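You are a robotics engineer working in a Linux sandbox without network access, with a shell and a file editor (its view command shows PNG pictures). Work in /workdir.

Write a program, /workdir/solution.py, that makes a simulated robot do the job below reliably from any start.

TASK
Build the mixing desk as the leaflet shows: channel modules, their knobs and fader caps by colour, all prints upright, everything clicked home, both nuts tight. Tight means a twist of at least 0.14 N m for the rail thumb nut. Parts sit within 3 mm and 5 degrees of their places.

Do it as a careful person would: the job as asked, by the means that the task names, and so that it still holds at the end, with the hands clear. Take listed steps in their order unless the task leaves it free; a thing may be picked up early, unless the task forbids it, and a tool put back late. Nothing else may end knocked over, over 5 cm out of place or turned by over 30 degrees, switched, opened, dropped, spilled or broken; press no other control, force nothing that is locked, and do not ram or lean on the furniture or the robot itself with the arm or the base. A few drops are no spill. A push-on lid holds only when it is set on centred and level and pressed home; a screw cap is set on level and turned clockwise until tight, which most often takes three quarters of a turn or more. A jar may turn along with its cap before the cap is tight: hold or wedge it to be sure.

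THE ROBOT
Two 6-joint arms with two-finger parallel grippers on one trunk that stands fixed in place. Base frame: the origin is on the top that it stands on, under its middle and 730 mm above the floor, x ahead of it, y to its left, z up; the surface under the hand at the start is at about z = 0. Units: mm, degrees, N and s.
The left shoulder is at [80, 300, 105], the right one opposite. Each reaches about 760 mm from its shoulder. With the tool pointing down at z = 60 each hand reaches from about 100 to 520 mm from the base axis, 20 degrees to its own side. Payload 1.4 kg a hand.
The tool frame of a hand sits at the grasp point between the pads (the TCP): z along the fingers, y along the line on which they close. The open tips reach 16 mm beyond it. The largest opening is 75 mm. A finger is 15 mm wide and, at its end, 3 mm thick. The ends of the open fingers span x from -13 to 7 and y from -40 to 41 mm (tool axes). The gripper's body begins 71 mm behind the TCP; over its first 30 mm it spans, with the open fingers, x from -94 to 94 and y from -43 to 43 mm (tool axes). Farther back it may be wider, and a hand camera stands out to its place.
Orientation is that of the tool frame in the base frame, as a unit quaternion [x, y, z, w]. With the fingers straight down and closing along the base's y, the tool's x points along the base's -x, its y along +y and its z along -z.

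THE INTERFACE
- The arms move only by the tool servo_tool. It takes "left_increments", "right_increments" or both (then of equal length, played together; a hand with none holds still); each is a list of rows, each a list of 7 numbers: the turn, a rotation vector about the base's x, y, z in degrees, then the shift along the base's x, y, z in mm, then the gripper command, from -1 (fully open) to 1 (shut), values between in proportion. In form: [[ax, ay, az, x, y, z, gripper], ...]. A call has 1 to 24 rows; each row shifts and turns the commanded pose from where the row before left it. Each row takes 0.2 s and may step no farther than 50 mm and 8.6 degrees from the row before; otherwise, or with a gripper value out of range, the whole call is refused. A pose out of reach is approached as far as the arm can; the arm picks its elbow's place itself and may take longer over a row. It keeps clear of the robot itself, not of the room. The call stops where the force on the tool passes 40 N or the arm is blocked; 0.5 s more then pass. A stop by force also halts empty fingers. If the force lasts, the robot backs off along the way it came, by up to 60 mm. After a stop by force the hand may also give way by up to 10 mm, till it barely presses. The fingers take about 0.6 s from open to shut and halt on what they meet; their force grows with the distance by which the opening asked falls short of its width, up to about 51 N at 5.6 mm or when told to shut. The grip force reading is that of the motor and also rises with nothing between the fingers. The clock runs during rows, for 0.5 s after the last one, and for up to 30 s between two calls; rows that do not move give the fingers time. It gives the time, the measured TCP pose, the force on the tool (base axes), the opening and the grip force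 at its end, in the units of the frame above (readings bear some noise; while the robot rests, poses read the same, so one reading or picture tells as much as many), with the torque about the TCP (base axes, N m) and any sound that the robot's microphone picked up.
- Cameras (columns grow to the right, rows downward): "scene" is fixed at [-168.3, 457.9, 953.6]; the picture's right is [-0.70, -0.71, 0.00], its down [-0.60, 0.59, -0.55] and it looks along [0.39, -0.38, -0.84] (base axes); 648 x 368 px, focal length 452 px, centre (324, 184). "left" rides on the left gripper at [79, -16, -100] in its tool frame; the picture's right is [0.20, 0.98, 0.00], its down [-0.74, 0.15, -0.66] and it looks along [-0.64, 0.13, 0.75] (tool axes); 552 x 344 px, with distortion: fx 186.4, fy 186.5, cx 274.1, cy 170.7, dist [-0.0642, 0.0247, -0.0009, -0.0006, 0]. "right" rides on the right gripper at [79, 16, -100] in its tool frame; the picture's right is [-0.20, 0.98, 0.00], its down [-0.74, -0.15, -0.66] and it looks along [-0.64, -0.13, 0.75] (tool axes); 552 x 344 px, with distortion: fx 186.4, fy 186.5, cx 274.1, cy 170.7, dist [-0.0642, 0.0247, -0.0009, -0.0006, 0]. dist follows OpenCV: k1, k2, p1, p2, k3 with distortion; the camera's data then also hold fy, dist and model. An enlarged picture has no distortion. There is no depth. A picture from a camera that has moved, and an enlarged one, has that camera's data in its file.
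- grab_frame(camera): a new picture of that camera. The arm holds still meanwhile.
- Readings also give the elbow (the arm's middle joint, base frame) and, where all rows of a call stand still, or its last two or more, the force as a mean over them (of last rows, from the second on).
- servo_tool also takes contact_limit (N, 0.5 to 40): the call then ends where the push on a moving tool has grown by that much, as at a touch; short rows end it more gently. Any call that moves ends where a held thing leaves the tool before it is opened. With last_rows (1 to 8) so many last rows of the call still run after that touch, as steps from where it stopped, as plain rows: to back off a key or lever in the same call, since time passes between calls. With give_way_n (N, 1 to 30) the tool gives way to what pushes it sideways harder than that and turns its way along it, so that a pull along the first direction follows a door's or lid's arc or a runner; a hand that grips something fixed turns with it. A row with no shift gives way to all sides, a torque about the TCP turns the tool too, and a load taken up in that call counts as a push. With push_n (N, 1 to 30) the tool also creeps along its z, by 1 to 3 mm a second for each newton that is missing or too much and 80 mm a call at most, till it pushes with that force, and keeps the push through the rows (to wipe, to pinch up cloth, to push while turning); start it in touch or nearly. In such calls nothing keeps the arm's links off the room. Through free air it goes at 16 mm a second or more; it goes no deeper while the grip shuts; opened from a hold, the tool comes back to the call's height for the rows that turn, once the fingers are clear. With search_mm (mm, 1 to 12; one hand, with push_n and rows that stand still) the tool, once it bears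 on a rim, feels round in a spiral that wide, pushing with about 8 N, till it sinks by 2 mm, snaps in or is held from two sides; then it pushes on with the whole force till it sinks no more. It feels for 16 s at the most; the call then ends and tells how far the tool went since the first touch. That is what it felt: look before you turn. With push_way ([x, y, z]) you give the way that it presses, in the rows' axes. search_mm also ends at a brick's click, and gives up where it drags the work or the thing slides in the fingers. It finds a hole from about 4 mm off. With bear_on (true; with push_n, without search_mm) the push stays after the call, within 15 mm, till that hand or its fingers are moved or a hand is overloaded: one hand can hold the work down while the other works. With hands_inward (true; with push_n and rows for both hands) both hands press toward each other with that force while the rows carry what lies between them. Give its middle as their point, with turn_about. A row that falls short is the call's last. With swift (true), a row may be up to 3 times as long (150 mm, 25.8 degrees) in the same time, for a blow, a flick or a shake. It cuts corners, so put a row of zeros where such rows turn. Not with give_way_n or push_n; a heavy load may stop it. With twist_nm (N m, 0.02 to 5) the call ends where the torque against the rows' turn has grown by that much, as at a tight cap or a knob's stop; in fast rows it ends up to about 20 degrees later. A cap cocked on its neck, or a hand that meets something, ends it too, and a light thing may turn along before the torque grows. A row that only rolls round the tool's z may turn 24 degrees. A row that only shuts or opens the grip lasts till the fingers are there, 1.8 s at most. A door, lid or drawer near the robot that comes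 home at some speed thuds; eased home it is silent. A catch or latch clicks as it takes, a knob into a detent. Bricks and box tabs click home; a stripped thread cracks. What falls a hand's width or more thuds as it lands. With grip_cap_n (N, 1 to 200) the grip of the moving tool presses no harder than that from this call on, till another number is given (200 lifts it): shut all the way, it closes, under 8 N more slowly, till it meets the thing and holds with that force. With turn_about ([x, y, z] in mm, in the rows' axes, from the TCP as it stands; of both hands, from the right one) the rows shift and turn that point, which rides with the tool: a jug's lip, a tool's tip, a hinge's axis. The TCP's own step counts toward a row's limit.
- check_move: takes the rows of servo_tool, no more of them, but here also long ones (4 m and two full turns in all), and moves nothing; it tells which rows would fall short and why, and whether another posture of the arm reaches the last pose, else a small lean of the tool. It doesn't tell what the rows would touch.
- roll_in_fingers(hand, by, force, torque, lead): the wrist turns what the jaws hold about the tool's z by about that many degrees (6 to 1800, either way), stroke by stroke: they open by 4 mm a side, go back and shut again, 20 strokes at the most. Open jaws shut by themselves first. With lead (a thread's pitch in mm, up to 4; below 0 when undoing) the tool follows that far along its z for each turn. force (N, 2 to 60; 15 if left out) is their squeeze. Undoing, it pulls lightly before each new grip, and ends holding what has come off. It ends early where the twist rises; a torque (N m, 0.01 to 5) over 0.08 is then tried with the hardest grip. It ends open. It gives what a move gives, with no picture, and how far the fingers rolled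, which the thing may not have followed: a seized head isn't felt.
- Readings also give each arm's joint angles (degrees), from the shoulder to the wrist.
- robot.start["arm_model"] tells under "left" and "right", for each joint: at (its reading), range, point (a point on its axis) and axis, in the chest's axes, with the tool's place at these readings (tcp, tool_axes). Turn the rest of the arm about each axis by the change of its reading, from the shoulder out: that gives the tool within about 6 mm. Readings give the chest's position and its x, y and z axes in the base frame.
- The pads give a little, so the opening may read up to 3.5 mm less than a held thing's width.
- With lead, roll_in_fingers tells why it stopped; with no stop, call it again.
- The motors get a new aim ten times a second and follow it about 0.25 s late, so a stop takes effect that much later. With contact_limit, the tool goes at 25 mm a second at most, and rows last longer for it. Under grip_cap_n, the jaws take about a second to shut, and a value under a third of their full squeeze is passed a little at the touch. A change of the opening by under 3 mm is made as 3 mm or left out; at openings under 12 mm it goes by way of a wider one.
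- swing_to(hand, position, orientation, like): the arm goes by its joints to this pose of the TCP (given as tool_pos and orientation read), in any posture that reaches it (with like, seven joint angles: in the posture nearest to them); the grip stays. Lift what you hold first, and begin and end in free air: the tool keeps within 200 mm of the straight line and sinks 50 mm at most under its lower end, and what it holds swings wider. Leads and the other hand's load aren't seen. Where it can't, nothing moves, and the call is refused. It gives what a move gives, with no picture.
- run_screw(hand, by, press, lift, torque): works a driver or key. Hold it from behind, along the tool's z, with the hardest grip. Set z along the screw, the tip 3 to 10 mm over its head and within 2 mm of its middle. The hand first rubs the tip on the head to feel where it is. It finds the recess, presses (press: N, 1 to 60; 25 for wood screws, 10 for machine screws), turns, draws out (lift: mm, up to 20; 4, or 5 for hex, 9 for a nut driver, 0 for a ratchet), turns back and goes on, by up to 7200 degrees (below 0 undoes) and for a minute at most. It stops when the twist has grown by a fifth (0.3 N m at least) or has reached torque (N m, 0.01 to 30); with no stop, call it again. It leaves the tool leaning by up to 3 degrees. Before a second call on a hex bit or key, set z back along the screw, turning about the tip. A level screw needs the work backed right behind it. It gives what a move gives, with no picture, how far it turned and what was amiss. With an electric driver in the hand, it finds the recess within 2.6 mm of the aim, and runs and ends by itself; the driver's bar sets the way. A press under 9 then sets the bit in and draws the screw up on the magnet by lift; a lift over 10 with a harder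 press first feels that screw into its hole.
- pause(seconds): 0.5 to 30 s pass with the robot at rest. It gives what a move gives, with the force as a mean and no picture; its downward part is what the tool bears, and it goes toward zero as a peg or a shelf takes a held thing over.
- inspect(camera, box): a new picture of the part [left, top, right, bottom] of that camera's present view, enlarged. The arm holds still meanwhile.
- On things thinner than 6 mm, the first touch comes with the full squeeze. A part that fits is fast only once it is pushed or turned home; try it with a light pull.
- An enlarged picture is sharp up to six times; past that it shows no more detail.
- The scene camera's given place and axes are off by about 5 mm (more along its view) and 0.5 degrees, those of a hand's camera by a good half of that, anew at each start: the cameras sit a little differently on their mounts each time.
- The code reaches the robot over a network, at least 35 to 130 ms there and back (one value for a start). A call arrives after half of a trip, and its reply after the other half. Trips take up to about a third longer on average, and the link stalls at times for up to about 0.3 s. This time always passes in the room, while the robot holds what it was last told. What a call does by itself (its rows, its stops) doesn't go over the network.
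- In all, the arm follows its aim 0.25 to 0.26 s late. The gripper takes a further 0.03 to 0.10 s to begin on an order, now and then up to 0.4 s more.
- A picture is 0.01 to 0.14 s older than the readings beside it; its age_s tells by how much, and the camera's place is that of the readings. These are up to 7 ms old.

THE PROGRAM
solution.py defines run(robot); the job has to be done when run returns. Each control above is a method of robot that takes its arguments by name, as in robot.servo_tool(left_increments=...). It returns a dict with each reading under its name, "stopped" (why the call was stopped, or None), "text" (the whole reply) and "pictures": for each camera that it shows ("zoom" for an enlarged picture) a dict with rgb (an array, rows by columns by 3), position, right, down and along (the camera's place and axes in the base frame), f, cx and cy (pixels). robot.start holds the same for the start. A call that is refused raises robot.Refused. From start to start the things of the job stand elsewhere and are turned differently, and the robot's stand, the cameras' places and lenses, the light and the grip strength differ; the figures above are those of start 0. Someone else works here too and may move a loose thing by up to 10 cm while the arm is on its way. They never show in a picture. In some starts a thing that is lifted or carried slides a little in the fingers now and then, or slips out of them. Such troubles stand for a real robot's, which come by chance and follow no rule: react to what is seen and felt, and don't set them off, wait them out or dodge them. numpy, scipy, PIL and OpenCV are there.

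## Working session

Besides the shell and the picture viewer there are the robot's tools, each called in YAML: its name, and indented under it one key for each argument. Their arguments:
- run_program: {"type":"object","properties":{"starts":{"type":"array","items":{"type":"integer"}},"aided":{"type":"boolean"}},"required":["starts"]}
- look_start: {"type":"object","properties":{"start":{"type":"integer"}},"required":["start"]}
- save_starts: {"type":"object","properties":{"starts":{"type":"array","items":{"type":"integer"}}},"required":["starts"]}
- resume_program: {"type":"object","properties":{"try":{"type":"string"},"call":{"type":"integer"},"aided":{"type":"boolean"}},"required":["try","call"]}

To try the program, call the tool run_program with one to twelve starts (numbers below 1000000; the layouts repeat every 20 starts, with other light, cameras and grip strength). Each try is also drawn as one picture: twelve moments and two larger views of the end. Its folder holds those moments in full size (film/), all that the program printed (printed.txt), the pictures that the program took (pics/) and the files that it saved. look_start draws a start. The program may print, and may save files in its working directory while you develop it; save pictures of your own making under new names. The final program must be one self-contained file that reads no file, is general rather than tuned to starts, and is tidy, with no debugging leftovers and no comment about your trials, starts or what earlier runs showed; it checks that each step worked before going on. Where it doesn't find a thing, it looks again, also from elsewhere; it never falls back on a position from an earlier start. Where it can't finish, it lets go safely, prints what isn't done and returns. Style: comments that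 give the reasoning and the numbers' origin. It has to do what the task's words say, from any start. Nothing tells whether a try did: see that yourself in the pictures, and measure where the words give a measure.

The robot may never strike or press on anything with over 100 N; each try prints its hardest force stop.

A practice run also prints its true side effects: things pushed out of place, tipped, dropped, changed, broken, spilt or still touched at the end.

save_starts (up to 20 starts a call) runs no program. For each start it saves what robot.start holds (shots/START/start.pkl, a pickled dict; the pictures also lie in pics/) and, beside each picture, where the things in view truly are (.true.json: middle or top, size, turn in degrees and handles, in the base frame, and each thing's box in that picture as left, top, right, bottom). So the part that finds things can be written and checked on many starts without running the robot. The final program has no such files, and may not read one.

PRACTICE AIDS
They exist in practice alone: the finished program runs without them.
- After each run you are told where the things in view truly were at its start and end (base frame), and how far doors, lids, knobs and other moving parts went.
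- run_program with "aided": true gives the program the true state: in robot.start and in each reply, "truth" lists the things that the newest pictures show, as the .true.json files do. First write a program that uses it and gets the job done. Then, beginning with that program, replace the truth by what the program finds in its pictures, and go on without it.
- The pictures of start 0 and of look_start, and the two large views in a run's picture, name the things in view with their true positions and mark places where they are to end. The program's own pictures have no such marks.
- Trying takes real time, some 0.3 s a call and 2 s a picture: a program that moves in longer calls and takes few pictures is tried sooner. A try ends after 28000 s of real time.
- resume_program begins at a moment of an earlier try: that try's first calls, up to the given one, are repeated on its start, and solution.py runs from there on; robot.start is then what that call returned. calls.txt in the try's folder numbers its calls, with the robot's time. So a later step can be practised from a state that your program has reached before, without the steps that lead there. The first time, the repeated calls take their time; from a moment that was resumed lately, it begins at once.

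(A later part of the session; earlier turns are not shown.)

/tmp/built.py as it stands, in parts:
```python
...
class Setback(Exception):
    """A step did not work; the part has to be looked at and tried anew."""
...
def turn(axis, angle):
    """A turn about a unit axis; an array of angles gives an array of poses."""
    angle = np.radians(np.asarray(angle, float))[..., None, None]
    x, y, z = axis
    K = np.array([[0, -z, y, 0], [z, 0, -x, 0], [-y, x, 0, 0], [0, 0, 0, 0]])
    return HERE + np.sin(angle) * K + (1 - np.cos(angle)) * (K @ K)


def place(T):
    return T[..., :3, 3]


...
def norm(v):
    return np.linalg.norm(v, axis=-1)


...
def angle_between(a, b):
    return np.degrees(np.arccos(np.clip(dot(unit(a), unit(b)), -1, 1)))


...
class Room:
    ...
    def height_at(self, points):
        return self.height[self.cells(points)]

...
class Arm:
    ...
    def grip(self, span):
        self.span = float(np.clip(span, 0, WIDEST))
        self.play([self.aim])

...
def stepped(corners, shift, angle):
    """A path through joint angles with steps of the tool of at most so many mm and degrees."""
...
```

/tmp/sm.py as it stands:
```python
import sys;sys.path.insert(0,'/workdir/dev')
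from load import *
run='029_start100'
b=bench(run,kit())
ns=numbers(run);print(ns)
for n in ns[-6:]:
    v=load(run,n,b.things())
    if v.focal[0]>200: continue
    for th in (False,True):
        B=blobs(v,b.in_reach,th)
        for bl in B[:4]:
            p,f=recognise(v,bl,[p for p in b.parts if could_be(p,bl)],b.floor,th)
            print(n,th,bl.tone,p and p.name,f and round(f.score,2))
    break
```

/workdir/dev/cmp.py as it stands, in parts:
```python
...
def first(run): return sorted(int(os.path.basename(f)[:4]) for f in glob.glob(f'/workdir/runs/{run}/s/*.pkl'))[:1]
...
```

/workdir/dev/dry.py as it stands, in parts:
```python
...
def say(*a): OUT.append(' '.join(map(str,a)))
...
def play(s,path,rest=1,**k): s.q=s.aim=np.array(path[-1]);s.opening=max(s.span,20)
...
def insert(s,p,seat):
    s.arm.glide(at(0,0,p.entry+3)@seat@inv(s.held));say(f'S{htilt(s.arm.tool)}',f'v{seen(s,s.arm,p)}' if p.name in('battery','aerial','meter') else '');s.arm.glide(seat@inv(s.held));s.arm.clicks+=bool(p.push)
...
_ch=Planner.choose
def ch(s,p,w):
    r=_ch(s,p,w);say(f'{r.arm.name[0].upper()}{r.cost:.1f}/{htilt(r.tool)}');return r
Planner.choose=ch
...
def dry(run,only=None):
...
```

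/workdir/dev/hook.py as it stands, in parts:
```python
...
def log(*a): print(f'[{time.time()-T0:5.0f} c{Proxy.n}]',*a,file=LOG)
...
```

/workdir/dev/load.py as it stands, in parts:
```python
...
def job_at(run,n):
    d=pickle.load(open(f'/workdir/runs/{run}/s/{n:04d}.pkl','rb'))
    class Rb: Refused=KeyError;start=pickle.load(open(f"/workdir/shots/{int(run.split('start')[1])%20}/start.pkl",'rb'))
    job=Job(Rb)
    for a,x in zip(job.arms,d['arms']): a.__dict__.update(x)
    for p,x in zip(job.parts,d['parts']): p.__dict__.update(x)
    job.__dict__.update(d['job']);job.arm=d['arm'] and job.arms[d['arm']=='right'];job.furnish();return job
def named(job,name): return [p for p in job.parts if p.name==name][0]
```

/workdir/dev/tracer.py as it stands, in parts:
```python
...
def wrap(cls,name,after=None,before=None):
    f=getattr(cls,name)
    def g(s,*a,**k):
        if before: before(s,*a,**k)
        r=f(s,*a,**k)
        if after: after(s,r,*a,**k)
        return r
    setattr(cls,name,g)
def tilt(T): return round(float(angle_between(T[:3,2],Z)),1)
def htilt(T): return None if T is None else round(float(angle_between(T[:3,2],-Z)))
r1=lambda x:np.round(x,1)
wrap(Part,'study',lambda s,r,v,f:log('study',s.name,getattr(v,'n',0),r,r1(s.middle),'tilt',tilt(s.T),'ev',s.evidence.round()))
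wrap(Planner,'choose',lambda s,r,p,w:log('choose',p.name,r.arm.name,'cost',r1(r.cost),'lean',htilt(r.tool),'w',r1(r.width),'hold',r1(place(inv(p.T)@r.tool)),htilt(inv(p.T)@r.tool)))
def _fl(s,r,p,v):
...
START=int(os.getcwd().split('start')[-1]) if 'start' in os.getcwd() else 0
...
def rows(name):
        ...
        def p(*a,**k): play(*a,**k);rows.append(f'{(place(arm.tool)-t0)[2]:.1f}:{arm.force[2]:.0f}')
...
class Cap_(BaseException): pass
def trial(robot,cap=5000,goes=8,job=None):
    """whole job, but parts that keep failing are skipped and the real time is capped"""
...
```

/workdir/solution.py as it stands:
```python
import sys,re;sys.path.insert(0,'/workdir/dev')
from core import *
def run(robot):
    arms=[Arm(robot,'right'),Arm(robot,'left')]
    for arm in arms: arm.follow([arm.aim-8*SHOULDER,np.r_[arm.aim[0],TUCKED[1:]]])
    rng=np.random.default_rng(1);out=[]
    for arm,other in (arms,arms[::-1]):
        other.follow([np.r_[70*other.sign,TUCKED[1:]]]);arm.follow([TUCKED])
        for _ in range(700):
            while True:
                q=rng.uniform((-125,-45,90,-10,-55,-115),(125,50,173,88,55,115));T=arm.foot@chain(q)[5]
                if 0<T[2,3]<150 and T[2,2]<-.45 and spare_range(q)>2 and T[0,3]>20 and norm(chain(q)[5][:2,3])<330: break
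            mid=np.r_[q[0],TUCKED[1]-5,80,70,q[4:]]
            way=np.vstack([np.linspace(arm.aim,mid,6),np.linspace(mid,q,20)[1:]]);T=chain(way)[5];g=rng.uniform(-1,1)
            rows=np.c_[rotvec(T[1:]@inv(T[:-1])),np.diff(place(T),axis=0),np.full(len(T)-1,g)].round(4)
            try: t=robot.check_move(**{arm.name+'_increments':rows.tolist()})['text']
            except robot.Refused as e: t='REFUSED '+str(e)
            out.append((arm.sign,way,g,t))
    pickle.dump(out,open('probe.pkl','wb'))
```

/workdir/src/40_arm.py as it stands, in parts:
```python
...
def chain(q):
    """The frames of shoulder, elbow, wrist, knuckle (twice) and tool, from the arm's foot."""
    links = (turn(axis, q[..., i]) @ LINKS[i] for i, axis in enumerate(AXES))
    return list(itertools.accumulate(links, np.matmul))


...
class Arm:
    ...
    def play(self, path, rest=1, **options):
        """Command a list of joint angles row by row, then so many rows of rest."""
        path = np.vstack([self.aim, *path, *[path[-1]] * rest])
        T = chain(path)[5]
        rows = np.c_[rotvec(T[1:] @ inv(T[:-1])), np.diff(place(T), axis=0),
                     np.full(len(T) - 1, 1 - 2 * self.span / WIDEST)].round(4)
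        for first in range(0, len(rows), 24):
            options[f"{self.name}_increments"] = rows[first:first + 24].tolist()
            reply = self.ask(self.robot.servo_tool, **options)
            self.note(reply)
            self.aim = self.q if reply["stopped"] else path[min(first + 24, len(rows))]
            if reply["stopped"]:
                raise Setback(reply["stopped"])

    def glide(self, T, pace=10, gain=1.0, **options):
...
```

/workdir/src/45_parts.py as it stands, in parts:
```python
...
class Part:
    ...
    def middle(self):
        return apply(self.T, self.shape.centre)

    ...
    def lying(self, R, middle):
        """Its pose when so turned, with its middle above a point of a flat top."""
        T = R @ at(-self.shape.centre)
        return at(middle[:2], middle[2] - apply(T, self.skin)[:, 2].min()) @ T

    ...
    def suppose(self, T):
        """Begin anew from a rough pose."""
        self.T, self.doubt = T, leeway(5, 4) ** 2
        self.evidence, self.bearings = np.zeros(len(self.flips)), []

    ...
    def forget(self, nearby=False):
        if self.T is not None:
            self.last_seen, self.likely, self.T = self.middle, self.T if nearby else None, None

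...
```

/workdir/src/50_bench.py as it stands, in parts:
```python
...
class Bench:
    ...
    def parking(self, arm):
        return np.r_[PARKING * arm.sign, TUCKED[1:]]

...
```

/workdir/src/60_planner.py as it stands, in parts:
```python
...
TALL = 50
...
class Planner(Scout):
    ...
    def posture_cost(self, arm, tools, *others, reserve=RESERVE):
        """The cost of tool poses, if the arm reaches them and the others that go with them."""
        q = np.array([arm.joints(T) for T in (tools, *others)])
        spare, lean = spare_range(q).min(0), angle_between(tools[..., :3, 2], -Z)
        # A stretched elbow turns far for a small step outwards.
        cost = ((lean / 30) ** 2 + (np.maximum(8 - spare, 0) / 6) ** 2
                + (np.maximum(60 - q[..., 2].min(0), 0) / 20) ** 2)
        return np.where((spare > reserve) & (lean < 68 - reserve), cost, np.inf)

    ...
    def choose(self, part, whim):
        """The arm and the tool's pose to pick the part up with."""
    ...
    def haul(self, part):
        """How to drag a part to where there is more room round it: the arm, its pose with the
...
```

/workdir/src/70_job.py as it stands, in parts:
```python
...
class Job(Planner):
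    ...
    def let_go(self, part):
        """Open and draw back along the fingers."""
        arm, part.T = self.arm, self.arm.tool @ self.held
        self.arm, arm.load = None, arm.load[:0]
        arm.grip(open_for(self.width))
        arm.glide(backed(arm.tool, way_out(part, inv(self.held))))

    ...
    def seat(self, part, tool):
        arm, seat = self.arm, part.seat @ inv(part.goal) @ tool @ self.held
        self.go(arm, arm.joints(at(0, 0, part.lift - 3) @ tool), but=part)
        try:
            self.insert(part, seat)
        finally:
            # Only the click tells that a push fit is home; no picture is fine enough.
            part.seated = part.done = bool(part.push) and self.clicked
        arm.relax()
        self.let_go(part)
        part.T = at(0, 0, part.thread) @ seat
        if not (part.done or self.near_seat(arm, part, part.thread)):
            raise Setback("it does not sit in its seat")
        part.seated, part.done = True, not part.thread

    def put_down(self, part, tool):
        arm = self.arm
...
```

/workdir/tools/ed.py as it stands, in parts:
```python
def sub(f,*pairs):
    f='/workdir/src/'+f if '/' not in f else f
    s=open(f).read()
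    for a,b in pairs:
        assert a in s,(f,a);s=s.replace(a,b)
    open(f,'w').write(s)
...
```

```bash
cd /workdir; cat > /tmp/e.py <<'E'
from ed import *
sub('src/40_arm.py',('''            self.aim = self.q if reply["stopped"] else path[min(first + 24, len(rows))]
            if reply["stopped"]:
                raise Setback(reply["stopped"])
''','''            short = "out of reach" in reply["text"]
            self.aim = self.q if reply["stopped"] or short else path[min(first + 24, len(rows))]
            if reply["stopped"]:
                raise Setback(reply["stopped"])
            if short:
                # The robot keeps a wide berth of its own body. Later moves make up a near miss.
                if norm(place(T[-1]) - place(chain(self.q)[5])) > 25:
                    raise Setback(f"the {self.name} arm cannot reach")
                break
'''))
sub('src/60_planner.py',('''        # A stretched elbow turns far for a small step outwards.
        cost = ((lean / 30) ** 2 + (np.maximum(8 - spare, 0) / 6) ** 2
                + (np.maximum(60 - q[..., 2].min(0), 0) / 20) ** 2)
''','''        # A stretched elbow turns far for a small step outwards. From a fold of about 155 degrees
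        # on, the robot may hold the hand back from its own shoulder.
        stretch, fold = 60 - q[..., 2].min(0), (q[..., 2] + q[..., 3] / 3).max(0)
        cost = ((lean / 30) ** 2 + (np.maximum(8 - spare, 0) / 6) ** 2
                + (np.maximum(stretch, 0) / 20) ** 2 + (np.maximum(fold - 145, 0) / 12) ** 2)
'''))
sub('src/70_job.py',('''        self.let_go(part)
        part.forget(nearby=True)
        part.layovers += 1
''','''        self.let_go(part)
        if part.middle[2] - self.floor.height_at(part.middle) > TALL:
            part.suppose(part.T)
        else:
            part.forget(nearby=True)
        part.layovers += 1
'''))
sub('dev/tracer.py',("log('choose',p.name,r.arm.name,","log('choose',p.name,'NONE') if r.arm is None else log('choose',p.name,r.arm.name,"))
sub('dev/dry.py',("r=_ch(s,p,w);say(","r=_ch(s,p,w);r.arm and say("))
E
PYTHONPATH=tools python /tmp/e.py; cat src/45_parts.py src/55_blobs.py
```

```text
# --------------------------------------------------------------------------
# The parts
# --------------------------------------------------------------------------

HALF_TURNS = (turn(X, 180), turn(Y, 180), turn(Z, 180))
# Between two pictures the camera's own pose is off by about DRIFT. Far from the desk,
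# where the calibration is less sure, or after a nudge, a part may seem as far as ASTRAY.
DRIFT, ASTRAY = leeway(0.4, 1.0), leeway((2, 2, 5), (7, 7, 2.5))
# How far a part that rests on a known surface may be from its pose in the map.
RESTING = leeway((0.6, 0.6, 3), (2, 2, 1))

Holds = namedtuple("Holds", "T width cost")


def pinching(middle, axis, angle, flip, depth):
    """The tool's pose that shuts along an axis, its fingertips so far past a point."""
    sideways = at(middle) @ nudge(np.r_[swing(Y, axis), 0, 0, 0])
    return sideways @ turn(Y, angle) @ turn(Z, flip) @ at(0, 0, depth - TIP)


class Part:
    """A part of the kit, its seat and what is known of where it is.

    Each kind sets:
    same      turns that leave it as it is
    alike     turns that leave only its body's outline about as it is
    rests     turns from upright into the ways it can lie on a flat top, best first
    carded    whether it plugs in by a card, and so ends just where it should
    stands    whether upright is one of these, or needs a rack or a lucky balance
    lean      how far off a rest it may be let go and still fall into it
    pinches   where to hold it: the point between the pads, their axis, the width, a cost
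    depths    how far the fingertips may pass that point, each with a cost
    entry     the way from where it first meets its seat till it is home
    feet      the points that have to meet their holes
    push      the most force (N) to push it home with, or 0 if it is no push fit
    thread    how much of the entry has to be screwed
    slides    how much of the entry it may slide by itself
    slip      about how far it may sink in the fingers and still be held
    nearer    how much nearer to the camera it is than its outline says, as measured by touch
    """

    same, alike, rests = (HERE,), HALF_TURNS, (HERE,)
    # Push fits take up to 30 N; at 40 N the robot would back off.
    holder, least_score, long, push, thread, slides, nearer = None, 0.62, False, 31, 0, 0, 0
    carded, stands, lean, slip, depths = False, True, 24, 4, ((4, 0), (1.5, 0.5), (-1, 1.5))

    def __init__(self, name, shape, seat, tone="metal"):
        self.name, self.shape, self.seat, self.tone = name, shape, seat, tone
        self.skin = np.vstack([s.skin(4) for s in shape.solids])
        self.T, self.doubt, self.evidence, self.last_seen = None, None, None, np.zeros(3)
        # While it has not been seen, the arms keep clear of where it is likely to be.
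        self.likely = self.holder
        # A nut is seated once it is on its stud, but done only when it is tight.
        self.seated = self.done = False
        # How often it has been put down or sought in vain, and from where it has been seen.
        self.layovers, self.lost, self.bearings = 0, 0, []

    @property
    def middle(self):
        return apply(self.T, self.shape.centre)

    @property
    def goal(self):
        """How far the hand has to be able to take it."""
        return at(0, 0, self.thread + self.slides) @ self.seat

    @property
    def lift(self):
        """How far to raise it, to be clear of its seat or of what it lay on."""
        return self.entry - self.thread - self.slides + 15

    @property
    def flips(self):
        middle = self.shape.centre
        return np.array([at(middle) @ R @ at(-middle) for R in (HERE, *self.alike)])

    def clears(self, hold, opening):
        """The gap between the part and a hand that is open so far."""
        hand = hand_balls(round(opening), 1)
        return (self.shape.gaps(apply(hold, hand[:, :3])) - hand[:, 3] / 2).min()

    def holds(self):
        """Tool poses in its frame at which only the pads touch it, with widths and costs."""
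        holds = []
        for (middle, axis, width, cost), flip, angle, (depth, toll) in itertools.product(
                self.pinches, (0,) if isinstance(self, Round) else (0, 180), range(0, 360, 10),
                self.depths):
            T = pinching(middle, axis, angle, flip, depth)
            if self.clears(T, width + 2) > -0.5:
                holds.append((T, width, cost + toll))
        return Holds(*map(np.array, zip(*holds)))

    def lying(self, R, middle):
        """Its pose when so turned, with its middle above a point of a flat top."""
        T = R @ at(-self.shape.centre)
        return at(middle[:2], middle[2] - apply(T, self.skin)[:, 2].min()) @ T

    def credible(self, view, found, share=0.35):
        """Whether a fit is good, with at least that share of the part's upper half in view."""
        points = apply(found.T, self.skin)
        return (found.score > self.least_score
                and view.shows(points[points[:, 2] > points[:, 2].mean()]).mean() > share)

    def marked_down(self, view, found):
        """The fit with a lower score, by how much of its paint lies outside its outline."""
        if self.tone not in TONES or found.score < self.least_score:
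            return found
        scale = view.focal[0] / norm(apply(found.T, self.shape.centre) - view.eye)
        outside = 1 - view.covered((solid, found.T) for solid in self.shape.solids)
        away = cv2.distanceTransform(outside, cv2.DIST_L2, 3) / scale
        paint = view.tones[self.tone] & (away < 8) & ((away == 0) | (view.taken == 0))
        patches = cv2.connectedComponents(paint.view(np.uint8))[1]
        own = away[np.isin(patches, patches[paint & (away == 0)])]
        return found._replace(score=found.score * (1 - 2 * (own > 1.5).sum() / (len(own) + 1)))

    def wears_its_tone(self, view, T):
        inside = view.covered([(self.shape.solids[0], T)])
        colours = view.rgb[inside > 0]
        shares = {tone: mask.mean() for tone, mask in tones(colours[None]).items()}
        most = max(shares.values())
        if self.tone in shares:
            return shares[self.tone] > max(0.03, 0.7 * most)
        around = np.median(view.rgb[cv2.dilate(inside, disc(12)) > inside].max(1))
        grey = np.ptp(colours, axis=1) < 0.28 * colours.max(1)
        black = (colours.max(1) < 0.6 * around).mean()
        return most < 0.2 and (black > 0.15 if self.tone == "black" else
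                               black < 0.3 and grey.mean() > 0.4)

    def suppose(self, T):
        """Begin anew from a rough pose."""
        self.T, self.doubt = T, leeway(5, 4) ** 2
        self.evidence, self.bearings = np.zeros(len(self.flips)), []

    def adopt(self, view, found, floor):
        """Begin anew from a first sighting."""
        self.suppose(found.T)
        self.bearings.append((view.eye - self.middle)[:2])
        # True sightings have a merit of 1.5 to 8 times the radius, shadows far less.
        if not self.study(view, floor) or self.evidence.max() < self.shape.radius:
            self.T = None

    def forget(self, nearby=False):
        if self.T is not None:
            self.last_seen, self.likely, self.T = self.middle, self.T if nearby else None, None

    def study(self, view, floor):
        """Add what a picture tells of its pose and of which way round it is."""
        T, spread = self.T, np.linalg.cholesky(self.doubt + DRIFT ** 2)
        near, far = (fit([(self.shape, T)], view, within) for within in (spread, ASTRAY))
        if far.score > near.score + 0.05:
            T, spread = far.T, leeway(2, 2)
        first = T @ inv(self.flips[self.evidence.argmax()])
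        fits = [self.marked_down(view, self.refit(view, first @ flip, spread, floor))
                for flip in self.flips]
        if not self.credible(view, max(fits, key=merit)):
            return False
        self.evidence += [merit(found) for found in fits]
        best = fits[self.evidence.argmax()]
        self.T, self.doubt = best.T, best.covariance
        return True

    def refit(self, view, T, spread, floor):
        """A picture tells little of a part's distance and lean; that it rests on something
        tells more. Only where that fits worse may it lean on what is not in the map."""
        free = fit([(self.shape, T)], view, spread)
        resting = fit([(self.shape, self.settled(free.T, view.eye, floor))], view, RESTING)
        return resting if merit(resting) > 0.85 * merit(free) else free

    def settled(self, T, eye, floor):
        """The pose that it would sink into while its middle stays on the line of sight."""
        for _ in range(4):
            points, middle = apply(T, self.skin), apply(T, self.shape.centre)
            # The map makes things a little wider than they are.
            below = np.min([floor.height_at(points + 2 * aside) for aside in (X, Y, -X, -Y)], 0)
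            # Each point rises with two leans (by degree) and with the middle.
            rises = np.c_[np.radians(np.cross(points - middle, Z))[:, :2], np.ones(len(points))]
            *leans, rise = linprog(Z, -rises, points[:, 2] - below,
                                   bounds=[(-6, 6), (-6, 6), (None, None)]).x
            shift = at_height(eye, middle - eye, middle[2] + rise) - middle
            T = nudge(np.r_[leans, 0, shift], middle) @ T
        return T

    @property
    def sure(self):
        """Whether it has shown clearly, and its prints and holes have told which way round
        it is by 12 mm of edges. Four further looks have to do in any case."""
        second, best = np.sort(self.evidence)[-2:]
        return best > max(second + 12, 3.5 * self.shape.radius) or len(self.bearings) > 4


class Module(Part):
    # On a flat top it leans on its card or its shaft. From upside down, a hand can right it
    # only by way of standing it on end. On its side it can be held only ahead of the card.
    rests = (HERE, *turn(X, (32.5, -32.5, 90, -90, 140, -140)), turn(Y, -90))
    stands, lean, long = False, 16, True
    pinches = [((x, 0, 10), Y, 34.6, abs(x) / 30) for x in (-24, 0, 24)]
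    pinches += [((x, 0, 9.85), Z, 19.7, 2) for x in (-50, 51)]
    carded, entry, feet = True, CARD_DEPTH, [(x, 0, -CARD_DEPTH) for x in (-35, 35)]
    nearer = 0.7


class Rail(Part):
    same, alike, rests = (HERE, turn(Z, 180)), (turn(Y, 90),), (HERE, turn(Y, -90))
    lean, long, depths = 32, True, ((4, 0), (0, 0.3), (-3.5, 1))
    pinches = [((0, y, 10), axis, width, abs(y) / 15)
               for y in (-20, 0, 20) for axis, width in ((X, 18), (Z, 20))]
    entry, feet, push = STUD_HEIGHT - TAB_HEIGHT, [(0, y, 0) for y in (-52, 52)], 0
    # The fingertips may meet the modules before it is quite down.
    slides = 7


class Round(Part):
    same, alike = turn(Z, np.arange(0, 360, 15)), (turn(X, 180),)
    rests, feet = turn(X, (0, 90, 180)), [(0, 0, 0)]


class Knob(Round):
    entry = SHAFT_HEIGHT - KNOB_GAP

    @property
    def pinches(self):
        return [(self.shape.centre, Y, 2 * norm(self.shape.corners[:, :2]).mean(), 0)]


class Nut(Round):
    # It tips over its collar's edge at 40 degrees.
    lean, pinches = 16, [((0, 0, 9.2), Y, 21.8, 0)]
    entry, push, thread = STUD_HEIGHT - TAB_HEIGHT - RAIL_HEIGHT, 0, 6


class Aerial(Round):
    rests, stands, holder = turn(X, (0, 90)), False, at(AERIAL_BLOCK, BLOCK_TOP)
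    pinches = [((0, 0, z), Y, 13.9 - z / 15, z / 60) for z in (27, 47, 62)]
    entry, feet, slip, nearer = PLUG_DEPTH, [(0, 0, -PLUG_DEPTH)], 7, 1.5

    def refit(self, view, T, spread, floor):
        if norm((place(T) - place(self.holder))[:2]) > 12 or angle_between(T[:3, 2], Z) > 15:
            return super().refit(view, T, spread, floor)
        # In its block it stands upright at a known height, which its outline tells poorly.
        found, centre = fit([(self.shape, T)], view, spread), self.shape.centre
        middle = at_height(view.eye, apply(found.T, centre) - view.eye, BLOCK_TOP + centre[2])
        return found._replace(T=fit([(self.shape, at(middle - centre))], view, RESTING).T)


class Cap(Part):
    same, alike = (HERE, turn(Z, 180)), turn(X, (90, 180, 270))
    rests = (HERE, turn(X, 90), turn(Y, 90), turn(X, 180))
    pinches = [((0, 0, 8), Y, 15.6, 0), ((0, 0, 8), X, 23.6, 0.3), ((0, 0, 8), Z, 16, 1)]
    entry, feet = TANG_HEIGHT - CAP_GAP, [(x, 0, 0) for x in (-4, 4)]
    # It clicks at about 10 N; if it is stuck, much more would roll it off its tang.
    push = 17


class Battery(Part):
    rests = (HERE, *turn(Y, (33, -33, 90, -90)), *turn(X, (90, -90, 180)))
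    stands, lean, nearer = False, 8, 1.7
    # Lengthwise it leaves only 2.5 mm to each open finger.
    pinches = [((0, y, 14), X, 33.8, abs(y) / 30) for y in (-14, 0, 14)]
    pinches += [((0, 0, 13), Y, 70, 7)] + [((0, y, 13), Z, 26, 3) for y in (-29, 29)]
    carded, entry, feet = True, CARD_DEPTH, [(0, y, -CARD_DEPTH) for y in (-20, 20)]


class Meter(Part):
    rests = (HERE, *turn(X, (23, -23, 90, -90)), *turn(Y, (90, -90, 180)))
    stands, lean, nearer = False, 16, 0.9
    pinches = [((0, 0, 12), X, 38, 0), ((0, 0, 12), Y, 52, 0.3)]
    carded, entry, feet = True, CARD_DEPTH, [(x, 0, -CARD_DEPTH) for x in (-14, 14)]

    def wears_its_tone(self, view, T):
        # Its face is not black, but tells enough by its print.
        return angle_between(T[:3, 2], view.eye - place(T)) < 70 or super().wears_its_tone(view, T)


def kit():
    """All parts, in the leaflet's order."""
    modules = [Module(f"{c} module", module_shape(c), at(SLOTS[c], 0), c) for c in PAINTS]
    rail = Rail("rail", rail_shape(), at(np.mean(STUDS, 0), TAB_HEIGHT))
    nut = nut_shape()
    nuts = [Nut(f"{side} nut", nut, at(stud, TAB_HEIGHT + RAIL_HEIGHT))
            for side, stud in zip(("left", "right"), STUDS)]
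    knobs = [Knob(f"{m.tone} knob", knob_shape((8.9, 8.1), 17, 6.95, PAINTS[m.tone]),
                  m.seat @ at(GAIN_X, 0, MODULE_HEIGHT + KNOB_GAP), m.tone) for m in modules]
    caps = [Cap(f"{m.tone} fader cap", cap_shape(m.tone),
                m.seat @ at(FADER_X, 0, MODULE_HEIGHT + CAP_GAP), m.tone) for m in modules]
    return [*modules, rail, *nuts, *knobs, *caps,
            Battery("battery", battery_shape(), at(BATTERY_SEAT, 0), "orange"),
            Meter("meter", meter_shape(), at(METER_SLOT, 0), "black"),
            Knob("master knob", master_shape(), at(MASTER_SHAFT, KNOB_GAP)),
            Knob("phones knob", knob_shape((11.8, 10.9), 17, 9.25), at(PHONES_SHAFT, KNOB_GAP),
                 "black"),
            Aerial("aerial", aerial_shape(), at(AERIAL_SOCKET, 0.5), "black")]


# --------------------------------------------------------------------------
# Searching for parts
# --------------------------------------------------------------------------

# middle: a point at the height of the board that lines up with it; way: its long axis.
Blob = namedtuple("Blob", "tone middle way radius")
# One search after another: how far round the likeliest place, and whether it is thorough.
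SEARCHES = ((160, False), (160, True), (2000, True))


def blobs(view, wanted, thorough):
    """Patches of paint, then clusters of edges, that no known thing explains.

    wanted tells which points of the table are of interest. A thorough search
    also looks at what lies on top of known things.
    """
    rows, columns = np.indices(view.size[::-1])
    ground = at_height(view.eye, view.rays(np.c_[columns.ravel(), rows.ravel()]), BOARD)
    ground = ground.reshape(view.rgb.shape)
    free, lines = wanted(ground), np.zeros(ground.shape[:2], np.uint8)
    for shape, T in view.blockers:
        if shape is FURNITURE or thorough and shape.marks:
            edges = view.edges(shape, T)
            half = edges.across[:, ::-1] * (1, -1) * (norm(edges.gain) * edges.length / 2)[:, None]
            ends = np.stack([edges.pixel - half, edges.pixel + half], 1)
            cv2.polylines(lines, np.rint(ends).astype(np.int32), False, 1, 7)
        else:
            # The robot's own parts are modelled more roughly than the kit.
            margin = disc(3 if shape.marks else 9)
            free &= cv2.dilate(view.covered((s, T) for s in shape.solids), margin) == 0
    masks = {tone: mask & free for tone, mask in view.tones.items()}
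    for tone, hue in PAINTS.items():
        known = [(s, T) for shape, T in view.blockers for s in shape.solids if s.hue @ hue > 0.99]
        masks[tone] &= cv2.dilate(view.covered(known), disc(2)) == 0
    change = np.stack([cv2.Sobel(view.rgb, -1, k, 1 - k) / 8 for k in (0, 1)], -1)
    strength = norm(change).max(-1) / (cv2.blur(view.rgb.mean(-1), (7, 7)) + 20)
    masks[None] = (strength > 1.2 * CLEAR_EDGE) & free & (lines == 0)
    found = []
    for tone, mask in masks.items():
        mask = cv2.morphologyEx(mask.view(np.uint8), cv2.MORPH_CLOSE, disc(2 if tone else 4))
        count, labels = cv2.connectedComponents(cv2.morphologyEx(mask, cv2.MORPH_OPEN, disc(1)))
        for label in range(1, count):
            points = ground[labels == label][:, :2].astype(np.float32)
            middle, sides, angle = cv2.minAreaRect(points)
            if len(points) >= 15 and min(sides) > 5 and max(sides) > 9:
                found.append(Blob(tone, np.r_[middle, BOARD], angle + 90 * (sides[1] > sides[0]),
                                  np.hypot(*sides) / 2))
    return found


def could_be(part, blob):
    """Whether paint and size allow it. Seen from above, a knob shows hardly any paint."""
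    size = blob.radius / part.shape.radius
    if blob.tone:
        return blob.tone == part.tone and 0.35 < size < 2.2
    return ((part.tone not in TONES or isinstance(part, Knob))
            and (0.15 if part.long else 0.5) < size < 2.5)


def guesses(part, blob, view, floor, turns):
    """Poses in which the part, in one of these turns from upright, would make that blob."""
    axis = np.ptp(part.shape.corners, axis=0).argmax()
    ray, poses = unit(blob.middle - view.eye), []
    # Only a piece of a long part may have shown.
    slack = max(part.shape.radius - 15 - blob.radius, 0) * part.long
    shifts = np.linspace(-slack, slack, 1 + 2 * int(slack / 20 + 0.7)) * (slack > 6)
    for lie in turns:
        for yaw in range(0, 360, 180 if part.long and abs(lie[2, axis]) < 0.7 else 30):
            R = turn(Z, blob.way - 90 * axis + yaw) @ lie
            if all(abs(R - seen @ part.same).max((1, 2)).min() > 0.2 for seen in poses):
                poses.append(R)
    for R, shift in itertools.product(poses, shifts):
        rise = apply(part.lying(R, np.zeros(3)), part.shape.centre)[2]
        # Near the board's edge it may lie on either level.
        for ground in {floor.ground(view.eye + 7 * aside, ray, rise) for aside in (X, Y, -X, -Y)}:
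            middle = at_height(view.eye, ray, ground + rise) + shift * turn(Z, blob.way)[:3, 0]
            yield part.lying(R, np.r_[middle[:2], ground])


def propped(part, blob, view, floor):
    """Poses in which the part leans on something. The outline of a long one does not tell
    by how much, but what it lies across does."""
    if not part.long:
        return guesses(part, blob, view, floor, [turn(axis, angle) for axis in (X, Y)
                                                 for angle in range(30, 360, 30)])
    axis = np.eye(3)[np.ptp(part.shape.corners, axis=0).argmax()]
    rolled = guesses(part, blob, view, floor, turn(axis, np.arange(0, 360, 45)))
    return [part.settled(T, view.eye, floor) for T in rolled]


def best_fit(part, view, poses):
    """Search roughly from each pose, then fit from the four that promise most."""
    spread, rough = leeway(1.5 + 130 / part.shape.radius, 2.5 + part.shape.radius / 16), []
    for T in poses:
        edges, pivot = view.edges(part.shape, T), apply(T, part.shape.centre)
        if len(edges.pixel) >= 12:
            z, share = search(view, edges, pivot, spread)
            promise = (share - 0.2) * edges.weight @ edges.length
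            rough.append((promise, nudge(spread @ z, pivot) @ T))
    rough.sort(key=lambda guess: -guess[0])
    fits = [part.marked_down(view, fit([(part.shape, T)], view, spread / 2)) for _, T in rough[:4]]
    return max(fits, key=merit, default=None)


def recognise(view, blob, parts, floor, thorough):
    """The part that explains the blob best, with its fit. Upright is tried first, then the
    other ways to lie, and for painted parts or in a thorough search also leaning ones."""
    stages = (lambda part: guesses(part, blob, view, floor, part.rests[:part.holder is None]),
              lambda part: guesses(part, blob, view, floor, part.rests[1:]),
              lambda part: propped(part, blob, view, floor)
              if thorough or blob.tone and not part.long else [])
    found = []
    for stage in stages:
        for part in {id(p.shape): p for p in parts[::-1] if could_be(p, blob)}.values():
            best = best_fit(part, view, stage(part))
            if (best and part.credible(view, best, 0.7) and part.wears_its_tone(view, best.T)
                    and weakest_side(view, part.shape, best.T) > 0.42):
                found.append((merit(best), part, best))
        if any(best.score > part.least_score + 0.1 for _, part, best in found):
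            break
    return max(found, key=lambda entry: entry[0], default=(0, None, None))[1:]


class Scout(Bench):
    """Finds the loose parts."""

    def missing(self):
        return [part for part in self.parts if part.T is None]

    def identify(self, arm, view, thorough):
        """Enlarge all that a wide view does not explain and try the missing parts on it.
        Only a thorough search looks on top of things, or for a part outside its holder."""
        def enlarged(point, radius):
            return arm.look(self.things(), point, radius + 15)

        for part in self.missing():
            if part.holder is not None and view.shows_well(place(part.holder)[None] + 20 * Z)[0]:
                zoom = enlarged(apply(part.holder, part.shape.centre), part.shape.radius)
                self.note(arm, part, zoom, fit([(part.shape, part.holder)], zoom, leeway(1, 1.5)),
                          view)
        floor = Room(self.placed(), self.floor) if thorough else self.floor
        for blob in blobs(view, self.in_reach, thorough):
            parts = [part for part in self.missing()
                     if could_be(part, blob) and (thorough or part.holder is None)]
            ray = unit(blob.middle - view.eye)
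            middle = at_height(view.eye, ray, floor.ground(view.eye, ray, 8) + 8)
            if (view.hidden(middle[None])[0] or norm(middle - view.eye) > 450
                    or middle[2] > 0 and not thorough):
                continue
            picture = view
            part, found = recognise(view, blob, [p for p in parts if p.long], floor, thorough)
            short = [p for p in parts if not p.long]
            if short and not part:
                picture = enlarged(middle, max(blob.radius, *(p.shape.radius for p in short)))
                part, found = recognise(picture, blob, short, floor, thorough)
            if part:
                self.note(arm, part, picture, found, view)

    def note(self, arm, part, picture, found, view):
        """Take down a part found in a picture, and strike it off the wide view."""
        if part.credible(picture, found, 0.7):
            part.adopt(picture, found, self.floor)
        if part.T is not None and (picture is view or not picture.inside(
                picture.project(apply(part.T, part.shape.corners))).all()):
            self.inspect(arm, part)
        if part.T is not None and self.clashes(part):
            part.forget()
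        if part.T is not None:
            view.blockers.append((part.shape, part.T))

    def clashes(self, part):
        """Whether a sighting would put it well inside another thing."""
        points = apply(part.T, part.skin)
        return any((shape.gaps(apply(inv(T), points)) < -4).mean() > 0.15
                   for shape, T in [(DESK, self.desk), *self.placed(but=part)])

    def survey(self, wanted, centre, size, searches=SEARCHES):
        """Search about a rectangle till the wanted parts are found."""
        def found():
            # A false sighting would keep the true part from being looked for, or hide another.
            for part in self.parts:
                self.confirm(part)
            return set(wanted).isdisjoint(self.missing())

        for margin, thorough in searches:
            for arm, view in self.sweep(centre, size, margin):
                self.identify(arm, view, thorough)
                if set(wanted).isdisjoint(self.missing()) and found():
                    return
            if found():
                return

    def inspect(self, arm, part):
        """Look at a part from where the arm is; forget its place if it is not there."""
        view = arm.look(self.things(but=part), part.middle, part.shape.radius + 12)
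        if not part.study(view, self.floor):
            part.forget()
        return part.T is not None

    def confirm(self, part, views=0):
        """Look at a loose part from so many new sides, and on till it is sure."""
        def elsewhere(q, eyes):
            aside = eyes - part.middle
            apart = [angle_between(aside[:, :2], bearing) for bearing in part.bearings]
            return ((angle_between(aside, Z) - 45) / 12) ** 2 - np.min(apart or [0], 0) / 25

        while part.T is not None and not part.seated and (views > 0 or not part.sure):
            arm, views = self.visit(part.middle, elsewhere, 220, but=part), views - 1
            part.bearings.append(place(arm.camera(arm.q))[:2] - part.middle[:2] if arm else X[:2])
            if arm:
                self.inspect(arm, part)

    def find(self, part):
        """Know where a part is and which way round."""
        self.confirm(part)
        if part.T is None:
            self.survey([part], part.last_seen, (100, 100))
        if part.T is None:
            # It may have been taken for another part of its colour.
            for other in self.parts:
                if other.tone == part.tone and not other.seated:
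                    other.forget()
            part.lost += 1
            raise Setback("it is not to be found")
```

```bash
cd /workdir; cat dev/core.py | head -20; cat > dev/drops.py <<'E'
import sys;sys.path.insert(0,'/workdir/dev')
from tracer import *
rng=np.random.default_rng(START);DROP={};NOW={}
def _fp(s,p,w):
    NOW.update(job=s,part=p)
    if p.name==LAST: raise Cap_()
wrap(Job,'fit_part',before=_fp)
_follow=Arm.follow
def follow(s,corners,pace=35):
    j,p=NOW.get('job'),NOW.get('part')
    if not(j and j.arm is s and p.name in DROP): return _follow(s,corners,pace)
    path=stepped([s.aim,*corners],pace,7.5)[1:];k=min(len(path),1+int(DROP.pop(p.name)*len(path)))
    s.play(path[:k],rest=0);log('DROP',p.name,k,len(path),r1(place(s.tool)))
    s.grip(j.width+10);s.play([s.aim],rest=3);s.grip(0)
    if k<len(path): s.play(path[k:])
Arm.follow=follow
wrap(Planner,'haul',lambda s,r,p:log('HAUL',p.name,r1(p.middle),'tilt',tilt(p.T),r[0].name,'lean',htilt(r[1]),r1(r[2])))
rows('drag')
LAST='left nut'
def run(robot):
    core.HUNTS=2
    for p in kit()[:5]: DROP[p.name]=rng.uniform(0.2,1.15)
    trial(robot,cap=3300,goes=12)
E
python /tmp/sm.py | tail -5; cd dev; timeout 560 python dry.py 0,7; awk 'length>100' ../src/*.py
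```

```text
import glob,pickle,time,sys,json,os
for f in sorted(glob.glob('/workdir/src/*.py')): exec(compile(open(f).read(),f,'exec'))
np.set_printoptions(suppress=True,linewidth=200,precision=2)
cv2.setNumThreads(1)
def draw(view,items,scale=1,im=None,col=(0,255,0)):
    if im is None: im=cv2.resize(np.clip(view.rgb[...,::-1],0,255).astype(np.uint8),None,fx=scale,fy=scale,interpolation=cv2.INTER_CUBIC)
    for shape,T in items:
        e=view.edges(shape,T)
        for p,w in zip(e.pixel,e.weight):
            u=(p+.5)*scale-.5;cv2.circle(im,(int(u[0]*16),int(u[1]*16)),12,col if w>.5 else (255,0,255),-1,cv2.LINE_AA,4)
    return im
def crop(im,view,shape,T,scale,pad=15,size=None):
    uv=view.project(apply(T,shape.corners))*scale;a=np.maximum(uv.min(0)-pad,0).astype(int);b=np.minimum(uv.max(0)+pad,im.shape[1::-1]).astype(int)
    return im[a[1]:b[1],a[0]:b[0]]
def label(im,t):
    im=np.ascontiguousarray(im);cv2.putText(im,t,(3,12),0,.42,(0,0,0),3);cv2.putText(im,t,(3,12),0,.42,(255,255,255),1);return im
def sheet(ims,cols,out='/workdir/view/a.png',cell=None):
    ims=[i for i in ims if i.size]
    if cell: ims=[cv2.resize(i,None,fx=min(cell[0]/i.shape[1],cell[1]/i.shape[0]),fy=min(cell[0]/i.shape[1],cell[1]/i.shape[0]),interpolation=cv2.INTER_AREA) for i in ims]
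    h=max(i.shape[0] for i in ims);w=max(i.shape[1] for i in ims);M=np.zeros(((len(ims)+cols-1)//cols*h,cols*w,3),np.uint8)
46 False None None None
46 True yellow None None
46 True yellow None None
46 True orange None None
46 True green None None
023_start0 29s
  yellow knob: R9.3/30 PUT 16 L0.0/0 S0 
  green knob: L9.3/28 PUT 24 L0.0/0 S0 
  battery: R13.6/22 PUT 33 L3.0/38 S20 v298
  meter: R0.2/10 S10 v202
  aerial: R6.3/40 S40 v12
```

```bash
cd /workdir; cat > /tmp/h.py <<'E'
import sys;sys.path.insert(0,'/workdir/dev')
from load import *
from cmp import first
run='032_start160';job=job_at(run,first(run)[0])
for a in job.arms: a.q=a.aim=job.parking(a)
p=named(job,'green module');print([(q.name,q.middle.round()) for q in job.parts[:5] if q.T is not None])
ht=lambda T:round(float(angle_between(T[:3,2],-Z)))
for name,R,m in (('by cheek',HERE,(0,166,-25)),('upside',turn(X,140),(-150,0,-30)),('upside on desk',turn(X,180),(-24,60,0)),('end',turn(Y,-90),(-160,0,-30))):
    p.T=p.lying(R,np.r_[m[:2],job.floor.height_at(np.array(m,float))]);t=time.time()
    r=job.choose(p,0);print(name,p.middle,r.cost,r.arm and (r.arm.name,ht(r.tool),r.direct),round(time.time()-t,1))
    t=time.time();a,T,mv=job.haul(p);print('   haul',a.name,ht(T),place(T),mv,round(time.time()-t,1))
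E
python /tmp/h.py
```

```text
[('red module', array([ 40., 326., -15.])), ('yellow module', array([ 38., 202., -15.])), ('green module', array([ 41., 387., -15.])), ('blue module', array([ 39., 262., -15.])), ('rail', array([-240.,  -61.,  -38.]))]
by cheek [  0.   166.   -17.15] inf ('left', 170, False) 2.7
   haul left 9 [ -0.05 168.73  13.49] [-50.65  13.1    0.  ] 0.6
upside [-150.      0.    -19.52] 19.19330344882263 ('right', 51, False) 1.4
   haul right 1 [-150.63    3.92   11.82] [-68.99  46.92  -0.  ] 0.5
upside on desk [-24.    60.    22.15] 46.63095015752289 ('left', 0, False) 1.0
   haul left 1 [-23.42  54.02  53.  ] [ 18.62 -21.85  -0.  ] 0.5
end [-160.      0.     21.71] 40.33166116092392 ('left', 10, False) 0.6
   haul left 7 [-164.46    6.98  102.58] [-33.24   6.44   0.  ] 0.4
```

```bash
cd /workdir; cp dev/drops.py solution.py
```

```text
(no output)
```

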